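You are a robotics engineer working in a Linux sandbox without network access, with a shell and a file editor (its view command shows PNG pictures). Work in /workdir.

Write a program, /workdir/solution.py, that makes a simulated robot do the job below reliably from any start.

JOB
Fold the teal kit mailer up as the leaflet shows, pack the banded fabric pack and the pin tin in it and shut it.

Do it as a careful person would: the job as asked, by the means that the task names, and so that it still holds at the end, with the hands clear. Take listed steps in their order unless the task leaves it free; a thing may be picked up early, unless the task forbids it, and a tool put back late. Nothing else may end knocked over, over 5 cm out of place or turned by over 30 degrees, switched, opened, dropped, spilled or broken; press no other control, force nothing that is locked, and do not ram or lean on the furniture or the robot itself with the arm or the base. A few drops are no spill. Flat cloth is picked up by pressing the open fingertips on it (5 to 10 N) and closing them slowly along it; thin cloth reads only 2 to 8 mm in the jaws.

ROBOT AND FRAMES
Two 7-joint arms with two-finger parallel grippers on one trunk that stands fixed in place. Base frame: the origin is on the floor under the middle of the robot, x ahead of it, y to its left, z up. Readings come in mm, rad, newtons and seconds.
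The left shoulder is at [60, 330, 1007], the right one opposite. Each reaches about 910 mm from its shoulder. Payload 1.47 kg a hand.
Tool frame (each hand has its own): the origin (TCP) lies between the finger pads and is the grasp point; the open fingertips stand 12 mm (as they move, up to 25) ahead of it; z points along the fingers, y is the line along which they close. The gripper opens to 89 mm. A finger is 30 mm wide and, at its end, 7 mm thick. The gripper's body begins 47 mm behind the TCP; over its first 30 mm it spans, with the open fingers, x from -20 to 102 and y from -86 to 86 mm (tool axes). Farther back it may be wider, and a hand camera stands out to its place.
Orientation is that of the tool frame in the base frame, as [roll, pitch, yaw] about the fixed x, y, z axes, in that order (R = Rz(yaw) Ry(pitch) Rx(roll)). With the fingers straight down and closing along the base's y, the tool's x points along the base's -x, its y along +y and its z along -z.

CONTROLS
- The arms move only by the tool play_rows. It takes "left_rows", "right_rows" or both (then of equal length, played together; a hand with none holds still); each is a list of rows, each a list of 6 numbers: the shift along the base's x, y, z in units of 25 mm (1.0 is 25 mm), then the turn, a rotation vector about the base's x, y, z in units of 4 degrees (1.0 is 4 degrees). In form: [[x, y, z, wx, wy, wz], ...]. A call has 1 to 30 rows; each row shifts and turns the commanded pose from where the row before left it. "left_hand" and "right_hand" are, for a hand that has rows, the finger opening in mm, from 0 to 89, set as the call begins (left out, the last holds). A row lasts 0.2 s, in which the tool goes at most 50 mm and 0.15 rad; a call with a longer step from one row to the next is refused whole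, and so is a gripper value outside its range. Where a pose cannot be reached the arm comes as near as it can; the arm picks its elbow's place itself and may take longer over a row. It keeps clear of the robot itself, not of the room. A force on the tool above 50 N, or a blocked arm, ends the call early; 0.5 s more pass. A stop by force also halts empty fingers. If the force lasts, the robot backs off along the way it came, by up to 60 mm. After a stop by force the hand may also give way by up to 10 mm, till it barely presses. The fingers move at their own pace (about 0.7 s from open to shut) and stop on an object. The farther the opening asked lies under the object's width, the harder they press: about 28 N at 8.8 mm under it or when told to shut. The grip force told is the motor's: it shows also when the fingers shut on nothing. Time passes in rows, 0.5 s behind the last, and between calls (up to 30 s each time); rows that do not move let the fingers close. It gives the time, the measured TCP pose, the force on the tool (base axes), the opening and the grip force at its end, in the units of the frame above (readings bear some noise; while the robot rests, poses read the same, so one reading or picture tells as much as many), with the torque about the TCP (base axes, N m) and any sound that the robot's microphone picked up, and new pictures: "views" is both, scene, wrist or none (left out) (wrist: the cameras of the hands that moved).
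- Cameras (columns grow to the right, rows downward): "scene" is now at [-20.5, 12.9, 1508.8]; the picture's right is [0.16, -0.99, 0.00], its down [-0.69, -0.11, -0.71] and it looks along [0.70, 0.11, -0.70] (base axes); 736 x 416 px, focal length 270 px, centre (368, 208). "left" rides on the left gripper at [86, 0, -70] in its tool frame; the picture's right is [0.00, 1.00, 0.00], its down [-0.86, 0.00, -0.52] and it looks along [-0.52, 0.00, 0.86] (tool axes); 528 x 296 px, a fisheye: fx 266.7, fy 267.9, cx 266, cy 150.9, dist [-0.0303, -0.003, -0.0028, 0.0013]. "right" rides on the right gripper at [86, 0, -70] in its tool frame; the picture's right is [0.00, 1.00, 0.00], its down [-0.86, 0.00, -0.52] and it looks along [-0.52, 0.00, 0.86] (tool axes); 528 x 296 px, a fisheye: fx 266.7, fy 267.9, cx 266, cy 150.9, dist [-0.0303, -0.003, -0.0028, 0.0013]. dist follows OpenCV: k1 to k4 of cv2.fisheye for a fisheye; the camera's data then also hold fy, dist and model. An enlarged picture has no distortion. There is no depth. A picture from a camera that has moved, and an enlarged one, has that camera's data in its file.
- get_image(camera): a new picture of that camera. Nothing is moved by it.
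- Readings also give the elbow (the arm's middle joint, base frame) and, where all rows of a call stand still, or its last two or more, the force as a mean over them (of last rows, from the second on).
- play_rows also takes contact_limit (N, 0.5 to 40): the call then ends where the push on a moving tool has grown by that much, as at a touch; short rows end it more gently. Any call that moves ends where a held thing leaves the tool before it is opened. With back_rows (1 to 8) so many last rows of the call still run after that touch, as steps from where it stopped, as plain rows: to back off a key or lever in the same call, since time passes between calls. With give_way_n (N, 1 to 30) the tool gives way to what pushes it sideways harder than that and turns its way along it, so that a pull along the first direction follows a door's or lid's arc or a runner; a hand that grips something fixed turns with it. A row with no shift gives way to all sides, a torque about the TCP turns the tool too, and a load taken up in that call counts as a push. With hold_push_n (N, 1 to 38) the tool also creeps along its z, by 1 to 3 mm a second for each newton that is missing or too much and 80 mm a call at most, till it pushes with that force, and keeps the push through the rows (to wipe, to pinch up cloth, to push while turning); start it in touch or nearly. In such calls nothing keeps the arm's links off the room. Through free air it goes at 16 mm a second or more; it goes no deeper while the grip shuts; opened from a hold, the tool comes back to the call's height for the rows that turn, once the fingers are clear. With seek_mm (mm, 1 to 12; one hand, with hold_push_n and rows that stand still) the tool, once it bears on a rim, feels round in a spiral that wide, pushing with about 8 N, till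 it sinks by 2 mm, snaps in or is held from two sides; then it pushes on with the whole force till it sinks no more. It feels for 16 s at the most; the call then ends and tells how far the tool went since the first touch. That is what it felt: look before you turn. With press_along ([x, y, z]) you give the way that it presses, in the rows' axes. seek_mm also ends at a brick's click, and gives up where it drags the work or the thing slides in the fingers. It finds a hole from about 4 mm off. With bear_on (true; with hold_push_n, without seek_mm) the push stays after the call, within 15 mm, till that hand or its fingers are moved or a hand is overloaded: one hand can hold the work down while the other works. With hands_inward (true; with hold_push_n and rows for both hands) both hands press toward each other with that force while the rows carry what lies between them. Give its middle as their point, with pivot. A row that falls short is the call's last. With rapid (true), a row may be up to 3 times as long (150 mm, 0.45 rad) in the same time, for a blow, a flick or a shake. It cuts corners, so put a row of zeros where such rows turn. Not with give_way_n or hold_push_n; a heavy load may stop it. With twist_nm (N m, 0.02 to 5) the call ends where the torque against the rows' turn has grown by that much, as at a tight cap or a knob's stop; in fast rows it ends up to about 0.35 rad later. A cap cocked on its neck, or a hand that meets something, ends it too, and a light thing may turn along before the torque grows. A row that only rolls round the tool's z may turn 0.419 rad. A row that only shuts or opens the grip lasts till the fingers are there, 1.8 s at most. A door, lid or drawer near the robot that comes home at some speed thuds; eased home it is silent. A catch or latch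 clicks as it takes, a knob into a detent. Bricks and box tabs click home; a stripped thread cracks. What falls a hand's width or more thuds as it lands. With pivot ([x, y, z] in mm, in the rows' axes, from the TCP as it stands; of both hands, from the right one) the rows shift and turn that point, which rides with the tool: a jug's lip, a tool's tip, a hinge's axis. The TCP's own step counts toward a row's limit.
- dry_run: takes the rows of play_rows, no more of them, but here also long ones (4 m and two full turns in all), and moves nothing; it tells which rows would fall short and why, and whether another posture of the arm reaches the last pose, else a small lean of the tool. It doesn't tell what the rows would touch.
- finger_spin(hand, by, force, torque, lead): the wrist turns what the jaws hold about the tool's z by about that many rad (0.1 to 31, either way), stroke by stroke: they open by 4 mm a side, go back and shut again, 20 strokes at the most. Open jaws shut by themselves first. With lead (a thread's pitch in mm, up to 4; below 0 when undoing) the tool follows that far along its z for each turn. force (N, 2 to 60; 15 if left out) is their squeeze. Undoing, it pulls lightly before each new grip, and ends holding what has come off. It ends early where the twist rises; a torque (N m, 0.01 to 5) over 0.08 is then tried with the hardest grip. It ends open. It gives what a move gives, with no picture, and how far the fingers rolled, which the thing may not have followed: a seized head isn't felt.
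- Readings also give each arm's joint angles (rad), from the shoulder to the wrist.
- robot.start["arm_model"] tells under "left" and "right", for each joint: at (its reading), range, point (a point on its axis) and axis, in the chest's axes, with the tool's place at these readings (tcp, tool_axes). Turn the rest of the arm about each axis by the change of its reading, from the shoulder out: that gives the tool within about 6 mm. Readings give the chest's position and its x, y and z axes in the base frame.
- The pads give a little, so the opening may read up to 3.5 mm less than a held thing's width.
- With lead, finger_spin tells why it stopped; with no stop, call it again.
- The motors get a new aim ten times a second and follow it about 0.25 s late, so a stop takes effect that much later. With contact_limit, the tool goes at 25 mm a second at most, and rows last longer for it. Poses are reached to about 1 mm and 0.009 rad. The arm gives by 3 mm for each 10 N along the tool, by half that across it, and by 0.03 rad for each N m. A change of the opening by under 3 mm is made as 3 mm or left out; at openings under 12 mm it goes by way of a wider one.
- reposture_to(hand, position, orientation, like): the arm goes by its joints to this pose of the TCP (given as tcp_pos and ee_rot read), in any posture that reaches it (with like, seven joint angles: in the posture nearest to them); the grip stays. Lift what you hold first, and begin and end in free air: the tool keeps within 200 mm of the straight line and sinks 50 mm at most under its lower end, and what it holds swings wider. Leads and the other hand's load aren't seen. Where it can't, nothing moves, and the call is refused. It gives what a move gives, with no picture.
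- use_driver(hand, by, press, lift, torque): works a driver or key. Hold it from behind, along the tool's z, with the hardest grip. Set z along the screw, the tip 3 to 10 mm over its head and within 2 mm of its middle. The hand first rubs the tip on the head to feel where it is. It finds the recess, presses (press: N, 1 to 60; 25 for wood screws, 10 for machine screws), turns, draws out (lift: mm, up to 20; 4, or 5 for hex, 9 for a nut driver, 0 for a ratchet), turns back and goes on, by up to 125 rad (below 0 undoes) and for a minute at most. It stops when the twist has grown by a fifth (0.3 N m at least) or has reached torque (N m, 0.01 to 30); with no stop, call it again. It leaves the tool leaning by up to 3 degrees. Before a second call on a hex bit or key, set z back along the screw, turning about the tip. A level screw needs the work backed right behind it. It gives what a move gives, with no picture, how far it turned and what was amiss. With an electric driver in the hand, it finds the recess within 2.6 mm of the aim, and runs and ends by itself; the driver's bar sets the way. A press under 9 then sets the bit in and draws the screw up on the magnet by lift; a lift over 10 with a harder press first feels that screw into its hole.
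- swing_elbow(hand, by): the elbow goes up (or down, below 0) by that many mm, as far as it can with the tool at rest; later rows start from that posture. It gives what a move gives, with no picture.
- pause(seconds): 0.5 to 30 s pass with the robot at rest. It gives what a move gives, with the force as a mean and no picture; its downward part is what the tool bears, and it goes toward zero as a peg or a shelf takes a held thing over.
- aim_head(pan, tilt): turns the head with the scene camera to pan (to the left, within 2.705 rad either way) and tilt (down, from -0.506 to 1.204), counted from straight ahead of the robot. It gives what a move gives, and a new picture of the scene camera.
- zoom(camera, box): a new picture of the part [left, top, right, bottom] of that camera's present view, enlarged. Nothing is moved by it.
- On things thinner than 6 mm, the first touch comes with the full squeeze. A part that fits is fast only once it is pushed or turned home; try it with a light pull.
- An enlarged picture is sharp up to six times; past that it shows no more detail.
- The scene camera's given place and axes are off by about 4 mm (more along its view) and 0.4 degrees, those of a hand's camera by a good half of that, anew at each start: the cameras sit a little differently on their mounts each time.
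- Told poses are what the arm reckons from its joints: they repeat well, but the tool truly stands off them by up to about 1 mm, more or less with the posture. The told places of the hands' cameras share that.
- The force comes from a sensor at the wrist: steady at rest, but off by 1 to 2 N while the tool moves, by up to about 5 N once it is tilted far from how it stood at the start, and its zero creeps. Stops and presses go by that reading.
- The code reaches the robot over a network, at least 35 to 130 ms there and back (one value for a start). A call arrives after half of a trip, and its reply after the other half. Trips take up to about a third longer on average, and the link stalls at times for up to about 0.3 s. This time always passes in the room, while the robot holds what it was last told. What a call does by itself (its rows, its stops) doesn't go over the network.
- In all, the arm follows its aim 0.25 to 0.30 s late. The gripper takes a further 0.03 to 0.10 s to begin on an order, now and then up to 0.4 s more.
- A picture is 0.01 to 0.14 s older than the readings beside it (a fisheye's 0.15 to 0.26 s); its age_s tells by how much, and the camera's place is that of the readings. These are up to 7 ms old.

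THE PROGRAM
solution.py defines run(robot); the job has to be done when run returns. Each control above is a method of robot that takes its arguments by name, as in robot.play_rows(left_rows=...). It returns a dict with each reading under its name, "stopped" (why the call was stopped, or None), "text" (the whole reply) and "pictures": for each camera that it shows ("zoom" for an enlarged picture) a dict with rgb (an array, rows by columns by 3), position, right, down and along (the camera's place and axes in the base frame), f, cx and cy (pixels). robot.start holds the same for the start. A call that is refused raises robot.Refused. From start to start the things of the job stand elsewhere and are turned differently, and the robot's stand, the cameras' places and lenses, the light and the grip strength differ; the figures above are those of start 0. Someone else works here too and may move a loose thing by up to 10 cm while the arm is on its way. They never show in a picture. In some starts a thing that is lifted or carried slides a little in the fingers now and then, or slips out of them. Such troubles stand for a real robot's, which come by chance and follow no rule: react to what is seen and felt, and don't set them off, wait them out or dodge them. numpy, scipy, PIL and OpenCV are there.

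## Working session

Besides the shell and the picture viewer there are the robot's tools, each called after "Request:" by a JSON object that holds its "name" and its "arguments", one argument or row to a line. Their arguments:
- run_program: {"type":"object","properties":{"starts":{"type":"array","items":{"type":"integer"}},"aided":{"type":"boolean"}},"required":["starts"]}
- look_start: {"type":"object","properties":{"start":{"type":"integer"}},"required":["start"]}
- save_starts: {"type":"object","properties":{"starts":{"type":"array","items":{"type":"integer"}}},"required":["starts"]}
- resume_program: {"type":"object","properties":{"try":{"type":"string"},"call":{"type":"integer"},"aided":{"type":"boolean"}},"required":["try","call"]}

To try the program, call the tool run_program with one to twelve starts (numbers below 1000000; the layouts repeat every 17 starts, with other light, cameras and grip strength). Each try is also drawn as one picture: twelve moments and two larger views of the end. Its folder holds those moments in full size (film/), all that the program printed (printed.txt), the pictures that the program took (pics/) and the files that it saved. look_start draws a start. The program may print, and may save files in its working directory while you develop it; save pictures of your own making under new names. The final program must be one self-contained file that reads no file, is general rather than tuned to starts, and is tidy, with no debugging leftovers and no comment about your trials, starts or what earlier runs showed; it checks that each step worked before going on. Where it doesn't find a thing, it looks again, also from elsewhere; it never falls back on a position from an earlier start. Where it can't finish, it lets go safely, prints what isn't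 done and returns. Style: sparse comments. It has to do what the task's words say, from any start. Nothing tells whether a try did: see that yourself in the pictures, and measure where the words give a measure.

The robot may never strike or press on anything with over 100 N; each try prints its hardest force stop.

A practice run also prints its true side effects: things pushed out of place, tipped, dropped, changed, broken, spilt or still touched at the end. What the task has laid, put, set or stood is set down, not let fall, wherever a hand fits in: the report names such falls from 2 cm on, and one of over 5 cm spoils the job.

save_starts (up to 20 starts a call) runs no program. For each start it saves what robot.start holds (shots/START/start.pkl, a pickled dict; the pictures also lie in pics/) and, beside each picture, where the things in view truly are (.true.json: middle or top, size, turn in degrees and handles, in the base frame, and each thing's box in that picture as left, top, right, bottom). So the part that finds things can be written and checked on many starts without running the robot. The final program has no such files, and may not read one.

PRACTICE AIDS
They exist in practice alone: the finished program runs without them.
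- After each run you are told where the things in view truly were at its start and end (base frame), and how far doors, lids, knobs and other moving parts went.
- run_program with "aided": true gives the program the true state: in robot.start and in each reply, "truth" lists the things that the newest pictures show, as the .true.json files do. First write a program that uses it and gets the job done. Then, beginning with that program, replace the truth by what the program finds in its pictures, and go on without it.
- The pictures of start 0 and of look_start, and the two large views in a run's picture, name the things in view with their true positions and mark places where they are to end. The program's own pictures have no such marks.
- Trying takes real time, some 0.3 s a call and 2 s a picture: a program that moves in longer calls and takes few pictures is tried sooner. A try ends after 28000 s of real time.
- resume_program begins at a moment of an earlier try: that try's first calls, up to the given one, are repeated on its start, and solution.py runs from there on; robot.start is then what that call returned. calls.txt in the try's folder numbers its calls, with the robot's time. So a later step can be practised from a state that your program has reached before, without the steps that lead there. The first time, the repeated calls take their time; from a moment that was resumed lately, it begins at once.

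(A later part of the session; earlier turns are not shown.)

```bash
cd /workdir; cat dev/a_motion.py dev/b_blank.py
```

```text
"""Folds the teal kit mailer, packs the fabric pack and the pin tin in it and shuts it.

Lengths are in mm and angles in degrees. Poses are 4x4 matrices.
"""
from collections import namedtuple
from contextlib import suppress

import cv2
import numpy as np
from scipy.optimize import least_squares
from scipy.spatial.transform import Rotation

L, R = 'left', 'right'
SIDE, OTHER = {L: 1, R: -1}, {L: R, R: L}
X, Y, Z = np.eye(3)
inv = np.linalg.inv
TOP = 740.


class Trouble(Exception):
    pass


def check(good, complaint):
    if not good:
        raise Trouble(complaint)


def vec(*a):
    return np.array(a, float)


def unit(a):
    return a / np.linalg.norm(a)


def sin(deg):
    return np.sin(np.radians(deg))


def cos(deg):
    return np.cos(np.radians(deg))


def span(a, b, step):
    return np.linspace(a, b, max(1, int(np.ceil(abs(b - a) / step))) + 1)[1:]


def shift(x=0., y=0., z=0.):
    T = np.eye(4)
    T[:3, 3] = x, y, z
    return T


def turn(axis, deg, about=(0, 0, 0)):
    T = np.eye(4)
    T[:3, :3] = cv2.Rodrigues(unit(axis) * np.radians(deg))[0]
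    T[:3, 3] = about - T[:3, :3] @ about
    return T


def apply(T, points):
    return np.asarray(points, float) @ T[:3, :3].T + T[:3, 3]


def yaw(T):
    return np.degrees(np.arctan2(T[1, 0], T[0, 0]))


def gap(a, b):
    return np.linalg.norm((a - b)[:3, 3])


# The hands

FINGERTIP = np.array([(x, y, 24.6) for x in (-15, 15) for y in (-4.5, 4.5)]
                     + [(x, y, 17) for x in (-11, 11) for y in (-13, 13)])


def tip(opening):
    return float(np.interp(opening, [0, 20, 40, 60, 75, 89], [24.6, 25, 24.1, 21, 17.2, 12]))


def tool(point, along, camera, at=(0, 0, 0)):
    """Pose with the fingers along `along`, the camera to the side `camera` and the tool point `at` on `point`."""
    z = unit(along)
    x = unit(camera - z * np.dot(camera, z))
    T = np.eye(4)
    T[:3, :3] = np.column_stack([x, np.cross(z, x), z])
    T[:3, 3] = point - T[:3, :3] @ at
    return T


def against(point, normal, along, camera):
    """Pose of the shut fingers, their tip over `point` and just touching the face with this outward normal."""
    T = tool(point, along, camera, tip(0) * Z)
    return shift(*-normal * ((apply(T, FINGERTIP) - point) @ normal).min()) @ T


def sided(T, hand):
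    """A pose written for the left hand, mirrored when it is for the right one."""
    mirror = np.diag([1., SIDE[hand], 1, 1])
    return mirror @ T @ mirror


def backed(pose, mm):
    return pose @ shift(z=-mm)


def rows_between(a, b, step):
    way, twist = (b - a)[:3, 3], Rotation.from_matrix(b[:3, :3] @ a[:3, :3].T).as_rotvec()
    count = max(1, int(np.ceil(max(np.linalg.norm(way) / step, np.linalg.norm(twist) / .13) - 1e-6)))
    return [(np.r_[way / 25, np.degrees(twist) / 4] / count).tolist()] * count


class Rig:
    def __init__(self, robot):
        self.robot, self.now, self.clicks = robot, dict(robot.start), 0
        self.aim = {hand: self.pose(hand) for hand in SIDE}

    def call(self, name, **args):
        try:
            reply = getattr(self.robot, name)(**args)
        except self.robot.Refused as why:
            raise Trouble(f'{name} was refused: {why}') from None
        self.now.update(reply)
        self.clicks += sum(line.count('click') for line in reply['text'].splitlines() if 'heard' in line)
        return reply

    def pose(self, hand):
        T = shift(*self.now[hand + '_tcp_pos'])
        T[:3, :3] = Rotation.from_euler('xyz', self.now[hand + '_ee_rot']).as_matrix()
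        return T

    def force(self, hand):
        return np.array(self.now[hand + '_wrist_force'])

    def width(self, hand):
        return self.now[hand + '_gripper_width']

    def move(self, paths, step=40, grip=None, rest=0, may_stop=False, **options):
        """Plays {hand: poses}; tells whether the robot stopped early, which is trouble unless `may_stop`."""
        grip = grip or {}
        rows = {hand: [] for hand in {**paths, **grip}}
        for hand, path in paths.items():
            for goal in np.reshape(path, (-1, 4, 4)):
                rows[hand] += rows_between(self.aim[hand], goal, step)
                self.aim[hand] = goal
        count = max(1, max(map(len, rows.values())) + rest)
        for i in range(0, count, 30):
            args = {hand + '_rows': (r + [[0.] * 6] * count)[i:min(count, i + 30)] for hand, r in rows.items()}
            args.update({hand + '_hand': float(w) for hand, w in grip.items() if i == 0})
            reply = self.call('play_rows', **args, **options)
            if reply['stopped'] or 'out of reach' in reply['text']:
                self.aim.update({hand: self.pose(hand) for hand in rows})
                check(may_stop, reply['stopped'] or 'a pose is out of reach')
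                return True
        return False

    def go(self, hand, path, grip=None, **options):
        return self.move({hand: path}, grip=None if grip is None else {hand: grip}, **options)

    def grip(self, hand, opening):
        self.move({}, grip={hand: opening}, rest=3, may_stop=True)
        return self.width(hand)

    def press(self, hand, newtons, along=-Z, rest=6, **options):
        self.go(hand, self.aim[hand], hold_push_n=newtons, press_along=along.tolist(), rest=rest, **options)
        self.aim[hand] = self.pose(hand)

    def ease(self, ways):
        """Takes pressing hands off by {hand: shift}; only in free air does the aim equal the pose again."""
        self.move({hand: shift(*way) @ self.aim[hand] for hand, way in ways.items()}, step=12, may_stop=True)
        self.aim.update({hand: self.pose(hand) for hand in ways})

    def park(self, hand, roll=0, high=240):
        """Goes by the joints to the hand's own side, with the camera turned outward by `roll`."""
        s = SIDE[hand]
        goal = sided(tool(vec(400, 360, TOP + high), -Z, vec(cos(roll), sin(roll), 0)), hand)
        self.call('reposture_to', hand=hand, position=goal[:3, 3].tolist(),
                  orientation=Rotation.from_matrix(goal[:3, :3]).as_euler('xyz').tolist(),
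                  like=[.3 * s, -.4, -.4 * s, 2.4, -.2 * s, 1.1, float(s * np.radians(roll))])
        self.aim[hand] = goal if gap(goal, self.pose(hand)) < 3 else self.pose(hand)

    def leave(self, hand, opening=None, back=60, roll=0):
        if opening:
            self.grip(hand, opening)
        away = backed(self.aim[hand], back)
        above = shift(0, SIDE[hand] * 60, max(0, TOP + 170 - away[2, 3])) @ away
        aside = tool(vec(400, 360 * SIDE[hand], TOP + 240), -Z, X)
        aside[:3, :3] = Rotation.align_vectors([-Z], [away[:3, 2]])[0].as_matrix() @ away[:3, :3]
        stuck = [self.go(hand, pose, may_stop=True) for pose in (away, above, aside)][-1]
        if stuck:
            self.go(hand, shift(z=TOP + 380 - self.aim[hand][2, 3]) @ self.aim[hand], may_stop=True)
            self.park(hand, roll, 380)
        self.park(hand, roll)

    def wait(self, seconds):
        self.call('pause', seconds=seconds)


# The blank in its own frame: x to the lid, y to the left, z up from the table. Each panel is given
# with its parent, a point and the direction of its crease, and its outline.
CARD, MID = 3., 1.5
HALF_DEEP, HIGH, TUCK_CREASE = 56.5, 63.1, 229.1


def both(half):
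    return half + [(u, -v) for u, v in half[::-1]]


PANELS = {
    'base': (None, None, None, both([(-56.5, 88.3), (56.5, 88.3)])),
    'front': ('base', (-56.5, 0), Y, both([(-109.5, 0), (-112.4, 7.1), (-119.5, 10), (-119.5, 85), (-56.5, 85)])),
    'back': ('base', (56.5, 0), -Y, both([(56.5, 85), (119.6, 85)])),
    'lid': ('back', (119.6, 0), -Y, both([(119.6, 77.3), (229.1, 77.3)])),
    'tuck': ('lid', (229.1, 0), -Y, both([(229.1, 72), (266, 72), (276, 69.3), (283.3, 62), (286, 52)])),
}
for _hand, _s in SIDE.items():
    for _name, _parent, _v, _outline in (
            ('front ear', 'front', 85, [(-59, 85), (-117, 85), (-116, 112), (-102, 137), (-59, 137)]),
            ('back ear', 'back', 85, [(59, 85), (117, 85), (116, 112), (102, 137), (59, 137)]),
            ('outer', 'base', 88.3, [(-57.7, 88.3), (57.7, 88.3), (57.7, 151.4), (-57.7, 151.4)]),
            ('top', _hand + ' outer', 151.4, [(-57.7, 151.4), (57.7, 151.4), (57.7, 158.2), (-57.7, 158.2)]),
            ('inner', _hand + ' top', 158.2, [(-53.7, 158.2), (53.7, 158.2), (51, 220.2), (-51, 220.2)]),
            ('wing', 'lid', 77.3, [(120.5, 77.3), (135, 102), (150, 116), (170, 130), (206, 130), (223, 77.3)])):
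        PANELS[f'{_hand} {_name}'] = (_parent, (0, _s * _v), _s * X, [(u, _s * v) for u, v in _outline])


def panel_pose(name, folds):
    parent, point, axis, _ = PANELS[name]
    if parent is None:
        return np.eye(4)
    return panel_pose(parent, folds) @ turn(axis, folds.get(name, 0), (*point, MID))
```

```bash
cd /workdir; cat dev/c_vision.py dev/d_poses.py
```

```text
# Seeing

def rim(outline, step=6):
    corners = np.array([(*p, 0) for p in outline], float)
    return np.concatenate([np.linspace(a, b, int(np.linalg.norm(b - a) / step) + 1, endpoint=False)
                           for a, b in zip(corners, np.roll(corners, -1, 0))])


def oblong(u0, u1, half, high=0):
    return rim(both([(u0, half), (u1, half)]), 4) + high * Z


# An ear's lower edge is left out, as it lines up with the side panel's.
RIMS = {name: np.array([p for p in rim(panel[3]) if 'ear' not in name or abs(p[0]) > 90]) for name, panel in PANELS.items()}
LETTERING = oblong(195.5, 211.5, 57)


def carried(name):
    return [name] + [n for child, panel in PANELS.items() if panel[0] == name for n in carried(child)]


def ramp(value, low, high):
    return np.clip((value - low) / (high - low), 0, 1)


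def teal(r, g, b):
    return ramp((np.minimum(g, b) - r) / (np.minimum(g, b) + 12), .05, .3)


def dark(r, g, b):
    light = np.maximum(r, g)
    return 1 - ramp(light / np.median(light), .25, .65)


def pink(r, g, b):
    """Judged against the wood, which takes out the colour of the light."""
    warmth = np.minimum(r, g) - b
    wood = warmth >= np.percentile(warmth, 60)
    r, b = (plane * usual * np.median((g[wood] + 1) / (plane[wood] + 1)) for plane, usual in ((r, 1.2), (b, .78)))
    return ramp((np.minimum(r, b) - g) / (np.maximum(r, g) + 20), -.12, .12)


def label(r, g, b):
    """High on the tin's white label, low on its gold rim."""
    low = np.minimum(r, b)
    grey, yellow = low / (np.maximum(r, g) + 10), (np.minimum(r, g) - b) / (g + 20)
    white = ramp(grey / np.median(grey), 1.05, 1.3) * ramp(low / np.median(low), .8, 1.25)
    return (white - ramp(yellow - np.median(yellow), .08, .25)) / 2


class View:
    def __init__(self, picture, correction=np.eye(4)):
        self.picture, self.eye = picture, apply(correction, picture['position'])
        self.axes = correction[:3, :3] @ np.transpose([picture[k] for k in ('right', 'down', 'along')])
        self.planes = cv2.split(picture['rgb'].astype(np.float32))

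    def project(self, points):
        p, ray = self.picture, (points - self.eye) @ self.axes
        if p.get('model') == 'fisheye':
            off = np.hypot(ray[..., :1], ray[..., 1:2]) + 1e-9
            angle = np.arctan2(off, ray[..., 2:])
            scale = angle * np.polyval([*p['dist'][::-1], 1], angle ** 2) / off
        else:
            scale = 1 / np.maximum(ray[..., 2:], 1)
        return ray[..., :2] * scale * (p['f'], p.get('fy', p['f'])) + (p['cx'] - .5, p['cy'] - .5)

    def sample(self, image, points):
        return cv2.remap(image, self.project(points).astype(np.float32), None, cv2.INTER_LINEAR)

    def slope(self, tint, blur, point):
        """The tint's gradient, blurred by `blur` mm at that point and scaled to 1 on a clean edge."""
        sigma = max(.8, blur * self.picture['f'] / np.linalg.norm(point - self.eye))
        image = cv2.GaussianBlur(tint(*self.planes).astype(np.float32), (0, 0), sigma)
        return np.dstack(np.gradient(image)[::-1]) * np.float32(2.5 * sigma)

    def contrast(self, slope, loops, shifts=np.zeros((1, 3))):
        """For each shift, how clearly the tint begins at these closed lines."""
        normals = []
        for loop in loops:
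            q = self.project(loop)
            n = (np.roll(q, -1, 0) - np.roll(q, 1, 0))[:, ::-1] * (1, -1)
            normals.append(-np.sign((n * (q - q.mean(0))).sum()) * n / (np.linalg.norm(n, axis=1)[:, None] + 1e-6))
        return (self.sample(slope, np.concatenate(loops) + shifts[:, None]) * np.concatenate(normals)).sum(2).mean(1)

    def match(self, tint, loops, pose, reach, swing, blur):
        """Shifts and turns `pose` on the level till the loops fit; gives it with its contrast."""
        points = np.concatenate(loops)
        middle = points.mean(0)
        size = np.linalg.norm((points - middle)[:, :2], axis=1).mean()
        while blur > .3:
            slope, notch = self.slope(tint, max(blur, 1.2), apply(pose, middle)), np.degrees(blur / size)
            steps = blur * np.arange(-(reach // blur), reach // blur + 1)
            shifts, found = np.array([(x, y, 0) for x in steps for y in steps]), []
            for angle in notch * np.arange(-(swing // notch), swing // notch + 1):
                turned = pose @ turn(Z, angle, middle)
                fit = self.contrast(slope, [apply(turned, loop) for loop in loops], shifts)
                found.append((fit.max(), shift(*shifts[fit.argmax()]) @ turned))
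            fit, pose = max(found, key=lambda f: f[0])
            reach, swing, blur = 1.6 * blur, min(swing, 1.6 * notch), blur / 2
        return pose, fit

    def faces(self, box, folds, names=PANELS):
        """The rims of the panels' faces that are turned to the camera, in the box's frame."""
        poses = {name: panel_pose(name, folds) for name in names}
        return [apply(T, RIMS[name] + CARD * Z * (apply(inv(box @ T), self.eye)[2] > MID)) for name, T in poses.items()]

    def angle(self, box, folds, name):
        """The angle of a crease, by the rims of what it carries; that of the lid by its lettering."""
        slope = self.slope(teal, 1.6, box[:3, 3])

        def fit(angle):
            bent = {**folds, name: angle}
            if name == 'lid':
                return -self.contrast(slope, [apply(box @ panel_pose(name, bent), LETTERING)])[0]
            return self.contrast(slope, [apply(box, face) for face in self.faces(box, bent, carried(name))])[0]

        return max(range(-10, 111), key=fit)

    def fits(self, box, folds):
        """Whether nothing teal sticks out of the outline that the mailer has with these folds."""
        outside = np.ones(self.planes[0].shape, np.uint8)
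        for face in self.faces(box, folds):
            cv2.fillPoly(outside, [np.int32(self.project(apply(box, face)).round())], 0)
        pixel = np.linalg.norm(box[:3, 3] - self.eye) / self.picture['f']
        off = cv2.distanceTransform(outside, cv2.DIST_L2, 3) * pixel
        return np.sum((teal(*self.planes) > .7) & (off > 3.5) & (off < 15)) * pixel ** 2 < 150

    def table_edge(self):
        xs, ys = np.arange(280., 560), np.arange(-450., 450, 3)
        shade = np.log(self.sample(self.planes[0], np.stack(np.broadcast_arrays(xs[:, None], ys, TOP), -1)) + 5)
        rise = np.median(shade[6:] - shade[:-6], axis=1)
        last = np.flatnonzero(rise > .4 * rise.max()).max(initial=0)
        check(last > 5, 'the edge of the table is not seen')
        return xs[last - 5 + np.argmax(rise[last - 5:last + 1])] + 3


# Hand poses in the box's frame

def front_push(angle, out=50):
    point = apply(panel_pose('front', {'front': angle}), (-HALF_DEEP - out, -45, 0))
    return tool(point, vec(.55, .65, -1), X, (15, 0, tip(0)))


def front_grip(hand, wall):
    grip = tool(vec(-HALF_DEEP - 45, 45, MID), vec(cos(22), -sin(22), 0), Y)
    return sided(panel_pose('front', {'front': wall}) @ grip, hand)


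def wing_hold(back):
    slant = np.interp(back, [0, 38, 70], [-10, 12, 20])
    return panel_pose('lid', {'back': back}) @ tool(vec(190, 112, MID), vec(-sin(slant), -cos(slant), 0), -X)


def back_push(angle):
    wall = panel_pose('back', {'back': angle})
    off, lean, out = (np.interp(angle, [76, 135], k) for k in ([15, 50], [63, 55], [46, 38]))
    along = wall[:3, :3] @ vec(-cos(off) * cos(lean), -cos(off) * sin(lean), sin(off))
    return against(apply(wall, (HALF_DEEP + out, 66, 0)), -wall[:3, 2], along, X)


def ear_push(hand, end, angle):
    if end == 'back':
        wall, u = np.interp(angle, [-35, 20, 90, 155], [72, 88, 88, 76]), HALF_DEEP + np.interp(angle, [-30, 40], [28, 18])
        along = vec(np.interp(angle, [-30, 0, 60, 155], [-.1, .1, .2, .35]), np.interp(angle, [60, 120], [-1.3, -.8]), -1)
    else:
        wall, u, along = 86, -HALF_DEEP - 22, vec(0, -.6, -1)
    ear = panel_pose(f'left {end} ear', {end: wall, f'left {end} ear': angle})
    point = apply(ear, (u, 85 + np.interp(angle, [0, 50, 100, 155], [36, 31, 36, 40]), 0))
    return sided(against(point, -ear[:3, 2], along, -X), hand)


def roll_push(hand, fold, opening=0):
    """Pose whose inward finger bears on the inner wall when the side's three creases add up to `fold`."""
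    rolled = max(0, fold - 90) / 2
    wall = panel_pose('left inner', {'left outer': min(fold, 90), 'left top': rolled, 'left inner': rolled})
    out = np.interp(fold, [180, 245, 250, 270], [40, 55, 56, 50])
    point = apply(wall, (np.interp(fold, [30, 100], [-32, 0]), 158.2 + out, 0))
    lean = np.interp(fold, [20, 90, 180, 225], [50, 25, 18, 0])
    twist = np.interp(fold, [25, 90, 180, 215], [80, 20, 10, 0])
    T = (shift(*point) @ turn(Y, np.interp(fold, [18, 50], [-25, 0])) @ turn(X, -lean)
         @ tool(0 * Z, -Z, vec(-cos(twist), -sin(twist), 0), (0, -opening / 2, tip(opening))))
    finger = apply(T, np.minimum(FINGERTIP, (99, 0, 99)) + (0, -opening / 2, tip(opening) - tip(0)))
    return sided(shift(*-wall[:3, 2] * ((finger - point) @ wall[:3, 2]).max()) @ T, hand)


def curl_push(hand, outer):
    """Open jaws round a side that has sprung back curled, with its outer wall at this angle."""
    return sided(panel_pose('left outer', {'left outer': outer - 90}) @ roll_push(L, 180, 54), hand)


def tuck_grip(hand, fold=0):
    grip = tool(vec(TUCK_CREASE + 5, 20, MID), vec(-cos(15), -sin(15), 0), Y, (15, 0, tip(0)))
    return sided(panel_pose('tuck', {'back': 89, 'tuck': fold}) @ grip, hand)


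def wing_push(hand, angle):
    wing = panel_pose('left wing', {'back': 89, 'left wing': angle})
    point = apply(wing, (184, 77.3 + np.interp(angle, [0, 50, 100, 160], [34, 30, 32, 38]), 0))
    along = vec(np.interp(angle, [-15, 60, 160], [-.25, 0, .3]), -1, -.45)
    return sided(against(point, -wing[:3, 2], along, X), hand)


def lid_push(lid, back, lean, opening=54):
    """Open jaws astride the lid's edge, the far finger on the lid, `back` mm from the tuck flap's crease."""
    point = apply(panel_pose('lid', {'back': 89, 'lid': lid}), (TUCK_CREASE - back, 0, 0))
    return tool(point, vec(-sin(lean), 0, -cos(lean)), Y, (0, opening / 2, tip(opening)))


def flap_push(lid, tuck, opening=54):
    """The same, with the near finger bending the tuck flap."""
    u, _, z = apply(panel_pose('tuck', {'tuck': tuck}), (TUCK_CREASE + 35, 0, 0))
    slope = np.degrees(np.arcsin(z / opening))
    return lid_push(lid, TUCK_CREASE - u + opening * cos(slope), 91 - lid - slope, opening)


def item_grip(width, along=vec(sin(9), 0, -cos(9))):
    T = tool(0 * Z, along, -X, tip(width) * Z)
    corners = [(x, y * (width / 2 + 4), tip(width)) for x in (-15, 15) for y in (-1, 1)]
    return shift(z=3.5 - apply(T, corners)[:, 2].min()) @ T
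```

```bash
cd /workdir; sed -n 1,260p dev/e_job.py
```

```text
# The job

Item = namedtuple('Item', 'name width depth place tint contrast loops')
ITEMS = {L: Item('fabric pack', 52, 10, 32, pink, .22, [oblong(-50, -19, 26, 18), oblong(19, 50, 26, 18)]),
         R: Item('pin tin', 42, 2, -38, label, .33, [oblong(-27, 27, 17, 18)])}


class Job(Rig):
    def __init__(self, robot):
        super().__init__(robot)
        self.correction, self.folds, self.carrying, self.retrying = np.eye(4), {}, {}, False

    def look(self, point, half):
        """The scene camera's picture, enlarged to `half` mm on either side of the point."""
        frame = vec(*self.wide.picture['rgb'].shape[1::-1])
        size = frame * min(.5, half * self.wide.picture['f'] / np.linalg.norm(point - self.wide.eye) / frame[0])
        middle = np.clip(self.wide.project(point), size, frame - size)
        reply = self.call('zoom', camera='scene', box=[round(float(k)) for k in (*middle - size, *middle + size)])
        return View(reply['pictures']['zoom'], self.correction)

    def views(self, point, half, hand):
        """Pictures of a place: from the head and, where that one won't do, from this hand."""
        yield self.look(point, half)
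        was = self.aim[hand]
        self.go(hand, shift(*point + 300 * Z + 140 * was[:3, 0] - was[:3, 3]) @ was, may_stop=True)
        picture = self.call('get_image', camera=hand)['pictures'][hand]
        self.go(hand, was)
        yield View(picture)

    def stand_off(self, *hands):
        self.move({hand: shift(*vec(340, 470 * SIDE[hand], TOP + 260) - self.aim[hand][:3, 3]) @ self.aim[hand]
                   for hand in hands})

    def calibrate(self):
        """Corrects the scene camera's place by where it sees the fingertips."""
        for hand in SIDE:
            self.park(hand)
        picture = self.call('aim_head', pan=0., tilt=.87)['pictures']['scene']
        self.correction, self.wide = np.eye(4), View(picture)
        eye, tips, sights = self.wide.eye, [], []
        spots = {hand: vec(490, 130 * s, TOP + 60) for hand, s in SIDE.items()}
        self.move({hand: tool(spots[hand], vec(0, -s, -1), s * np.cross(vec(0, -s, -1), spots[hand] - eye), tip(0) * Z)
                   for hand, s in SIDE.items()}, grip={L: 0, R: 0}, rest=2)
        for hand in SIDE:
            pose = self.pose(hand)
            face = 4.5 * np.sign(apply(inv(pose), eye)[1])
            finger = apply(pose, [(x, face, z) for z, x, _ in oblong(-12, tip(0), 15) if z > -12])
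            error, fit = self.look(spots[hand], 170).match(dark, [finger], np.eye(4), 22, 0, 3)
            check(fit > .4, 'the fingertips are not seen')
            tips.append(finger.mean(0))
            sights.append(unit(apply(error, tips[-1]) - eye))

        def moved(p):
            return shift(*p[:3] * 5) @ turn(X, p[3] * .4, eye) @ turn(Y, p[4] * .4, eye) @ turn(Z, p[5] * .4, eye)

        self.correction = moved(least_squares(
            lambda p: np.r_[p, np.cross(sights, apply(inv(moved(p)), tips) - eye).ravel() / .4], np.zeros(6)).x)
        self.wide = View(picture, self.correction)
        self.move({hand: sided(tool(vec(400, 360, TOP + 240), -Z, X), hand) for hand in SIDE})
        self.stand_off(L, R)
        self.edge = self.look(vec(450, 0, TOP), 600).table_edge()
        self.home = shift(np.clip(480, self.edge + 60, self.edge + 80), 0, TOP)

    def locate(self, *creases):
        """Finds the mailer near where it was, and then the angles of these creases."""
        for view in self.views(apply(self.box, (50, 0, 0)), 390, L if R in self.carrying else R):
            box, fit = view.match(teal, view.faces(self.box, self.folds), self.box, 120, 30, 8)
            if fit > .08:
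                break
        else:
            raise Trouble('the mailer is not seen')
        loose = [name for wall in ('front', 'back', 'left outer', 'right outer') if self.folds.get(wall, 0) % 90
                 for name in carried(wall)]
        sure = [name for name in PANELS if name not in loose + carried('lid') * ('back' in self.folds)]
        self.view, (self.box, _) = view, view.match(teal, view.faces(box, self.folds, sure), box, 6, 2, 2)
        for name in creases:
            self.folds[name] = view.angle(self.box, self.folds, name)
        return self.box

    def looks_like(self, folds):
        return any(self.view.fits(self.box, {**folds, 'lid': folds.get('lid', 0) - lean}) for lean in (0, 2, 4, 6))

    def confirm(self, folds, complaint):
        self.folds.update(folds)
        self.locate()
        check(self.looks_like(self.folds), complaint)

    def find_item(self, hand, guess=None):
        item, s = ITEMS[hand], SIDE[hand]
        if guess is not None:
            pose, fit = self.look(guess[:3, 3], 200).match(item.tint, item.loops, guess, 6, 6, 2)
            check(fit > .2, f'the {item.name} has been moved')
            return pose if (s * yaw(pose) - 10) % 360 < 180 else pose @ turn(Z, 180)
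        self.stand_off(hand)
        middle = shift(580, 330 * s, TOP)
        for view in self.views(middle[:3, 3], 480, hand):
            pose, fit = view.match(item.tint, item.loops, middle, 250, 90, 5)
            if fit > .2:
                return self.find_item(hand, pose)
        raise Trouble(f'the {item.name} is not seen')

    def pick(self, hand):
        item = ITEMS[hand]
        self.park(hand, -90)
        pose, grip = self.find_item(hand), item_grip(item.width)
        self.go(hand, shift(z=110) @ pose @ grip, grip=item.width + 28)
        pose = self.find_item(hand, pose)
        self.go(hand, shift(z=24) @ pose @ grip, step=25)
        self.go(hand, pose @ grip, step=5, contact_limit=8)
        check(abs(self.grip(hand, item.width - 7) - item.width) < 4.5, f'the {item.name} is not in the fingers')
        self.carrying[hand] = grip
        return grip

    def set_aside(self, hand):
        item, s = ITEMS[hand], SIDE[hand]
        high, grip = (100, self.carrying[hand]) if hand in self.carrying else (12, self.pick(hand))
        spot = shift(self.edge + 80, 470 * s, TOP) @ turn(Z, 60 * s) @ grip
        lifted = shift(z=high + (spot - self.aim[hand])[2, 3]) @ self.aim[hand]
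        self.go(hand, [lifted, shift(z=high) @ spot, shift(z=12) @ spot], step=25)
        self.go(hand, shift(z=-1) @ spot, step=3, contact_limit=4, may_stop=True)
        check(self.width(hand) > item.width - 4.5, f'the {item.name} slipped out')
        del self.carrying[hand]
        self.leave(hand, item.width + 24, 100)

    def slide_blank(self):
        """Drags the flat blank under two fingertips till its front wall overhangs the table's edge."""
        goal, middle = shift(self.edge + 46, 0, TOP), vec(35, 0, 0)
        self.stand_off(L, R)
        view, guess = self.look(vec(560, 0, TOP), 560), shift(540, 0, TOP)
        self.box, _ = view.match(teal, view.faces(guess, {}), guess, 220, 180, 14)
        for _ in range(20):
            centre, off = apply(self.locate(), middle), yaw(goal @ inv(self.box))
            way = apply(goal, middle) - centre
            if abs(off) < 3 and abs(way[0]) < 5 and abs(way[1]) < 15:
                break
            off = np.clip(off, -30, 30) * (np.linalg.norm(way) < 90)
            way *= min(1, 75 / np.linalg.norm(way))
            paths = {}
            for hand, s in SIDE.items():
                points = [centre + k * way + apply(turn(Z, k * off), s * 90 * Y) for k in np.linspace(-.3, 1.2, 7)]
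                trailing = vec(.35 if points[-1][0] < points[0][0] else -.15, -.3 * s, -1)
                paths[hand] = [tool(point + (CARD + 1) * Z, trailing, X, 29 * Z) for point in points]
            self.move({hand: [shift(z=60) @ p[0], shift(z=4) @ p[0]] for hand, p in paths.items()}, grip={L: 0, R: 0})
            self.move({hand: self.aim[hand] for hand in SIDE}, rest=5, hold_push_n=8, press_along=[0, 0, -1])
            self.aim.update({hand: p[0] for hand, p in paths.items()})
            self.move({hand: p[1:] for hand, p in paths.items()}, step=10, may_stop=True,
                      hold_push_n=8, press_along=[0, 0, -1])
            self.ease({L: 40 * Z, R: 40 * Z})
            self.stand_off(L, R)
            self.box = shift(*way) @ turn(Z, off, centre) @ self.box
        else:
            raise Trouble('the blank does not follow the fingers')

    def hold_down(self, hand, pose, opening=0):
        self.go(hand, [shift(z=70) @ pose, shift(z=5) @ pose], grip=opening)
        self.press(hand, 24, rest=7, bear_on=True)

    def fold_front(self):
        for hand in SIDE:
            self.park(hand)
        box = self.locate('front')
        self.hold_down(L, box @ tool(vec(22, 40, CARD), vec(0, -.5, -1), X, 27 * Z))
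        first = self.folds['front'] - 30
        start = box @ front_push(first, 85)
        self.go(R, [shift(z=150) @ start, start], grip=0)
        self.go(R, [box @ front_push(a) for a in (first, *span(first, 125, 10))], step=15)
        self.press(R, 13, box[:3, :3] @ unit(X - Z), rest=12)
        self.wait(30)
        self.ease({R: box[:3, :3] @ vec(-14, 0, 14)})
        self.go(R, [box @ front_push(a) for a in span(125, 50, 10)], step=15)
        self.ease({L: 40 * Z, R: vec(-30, -20, 40)})
        for hand in SIDE:
            self.leave(hand)
        self.folds['front'] = 80
        self.locate('front')
        check(self.folds['front'] > 76, 'the front wall does not stand')

    def hold_front(self, hand, wall):
        """Takes the mailer by its front wall and brings it home, the wall at this angle."""
        self.park(hand, 90)
        pose = self.locate('front') @ front_grip(hand, self.folds['front'])
        self.go(hand, [backed(pose, 130), backed(pose, 55)], grip=40)
        self.go(hand, pose, step=15)
        self.pinch(hand, 'front wall')
        self.go(hand, self.home @ front_grip(hand, wall), step=12)
        self.box = self.home
        return self.aim[hand]

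    def pinch(self, hand, name):
        check(1.5 < self.grip(hand, 0) < 5, f'the {name} is not in the fingers')

    def raise_back(self):
        """Tips the blank so that the other hand gets at a lid wing, and swings the back wall up by it."""
        self.park(L, 140)
        home, hold = self.home, inv(self.home) @ self.hold_front(R, 83)

        def tipped(k):
            return home @ turn(X, 20 * k, (0, -220, 0))

        def wing(k):
            return tipped(k) @ turn(Y, 26 * k - 20, (-HALF_DEEP, 0, MID)) @ wing_hold(0)

        self.go(R, [tipped(k) @ hold for k in span(0, 1, .1)], step=10)
        self.go(L, [shift(-40, 0, 50) @ backed(wing(1), 110), backed(wing(1), 60)], grip=55)
        self.go(L, wing(1), step=15)
        self.pinch(L, 'lid wing')
        self.go(L, self.aim[L], grip=14, rest=3, may_stop=True)
        self.move({R: [tipped(k) @ hold for k in span(1, 0, .07)], L: [wing(k) for k in span(1, 0, .07)]}, step=20)
        self.move({}, grip={L: 22, R: 40}, rest=3)
        base = home @ sided(tool(vec(5, 20, CARD), vec(.1, -.3, -1), Y, 28 * Z), R)
        self.go(R, [backed(self.aim[R], 70), shift(z=75) @ base])
        self.go(R, shift(-4, 0, 35) @ base, grip=0)
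        self.go(R, shift(z=4) @ base, step=5)
        self.press(R, 15, bear_on=True)
        self.go(L, [home @ wing_hold(a) for a in (*span(33, 82, 5), *span(82, 42, 5))], step=15)
        self.ease({R: 90 * Z})
        self.hold_side(home)
        self.go(L, [home @ wing_hold(a) for a in span(42, 146, 5)], grip=14, step=15, rest=3)
        self.go(L, [home @ wing_hold(a) for a in span(146, 76, 5)], step=20)
        self.leave(L, 40, 80)
        self.leave(R)
        self.folds['back'] = 72
        self.locate('back')
        check(self.folds['back'] > 55, 'the back wall does not stand')

    def hold_side(self, box):
        self.hold_down(R, box @ sided(tool(vec(0, 175, CARD), vec(0, -.5, -1), Y, (tip(72) + 5) * Z), R), 72)

    def get_behind(self, box):
        start = box @ back_push(min(68, self.folds['back'] - 4))
        way_in = [shift(0, 120, 90) @ start, shift(0, 90, 0) @ start, start]
        self.go(L, way_in, grip=0, step=25)
        return way_in[::-1]

    def crease_back(self):
        self.park(L)
        self.park(R, 90)
        box = self.locate('back')
        self.hold_side(box)
        way_out = self.get_behind(box)
        self.go(L, [box @ back_push(a) for a in span(68, 136, 7)], step=12)
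        self.press(L, 26, rest=14)
        self.wait(30)
        self.ease({L: vec(8, 0, 24)})
        self.go(L, [box @ back_push(a) for a in span(125, 68, 7)] + way_out, step=15)
        self.leave(L, back=0)
        self.leave(R)
        self.locate('back')
        check(self.folds['back'] > 83, 'the back wall does not stand upright')

    def fold_ears(self, hand):
        box, ears = self.home, {f'{hand} back ear': 'back', f'{hand} front ear': 'front'}
        self.park(hand, 140)
        self.hold_front(OTHER[hand], 86)
        for name, end in ears.items():
            first = -35 if end == 'back' else -18
            start = box @ ear_push(hand, end, first)
            self.go(hand, [backed(start, 130), backed(start, 50)], grip=0)
```

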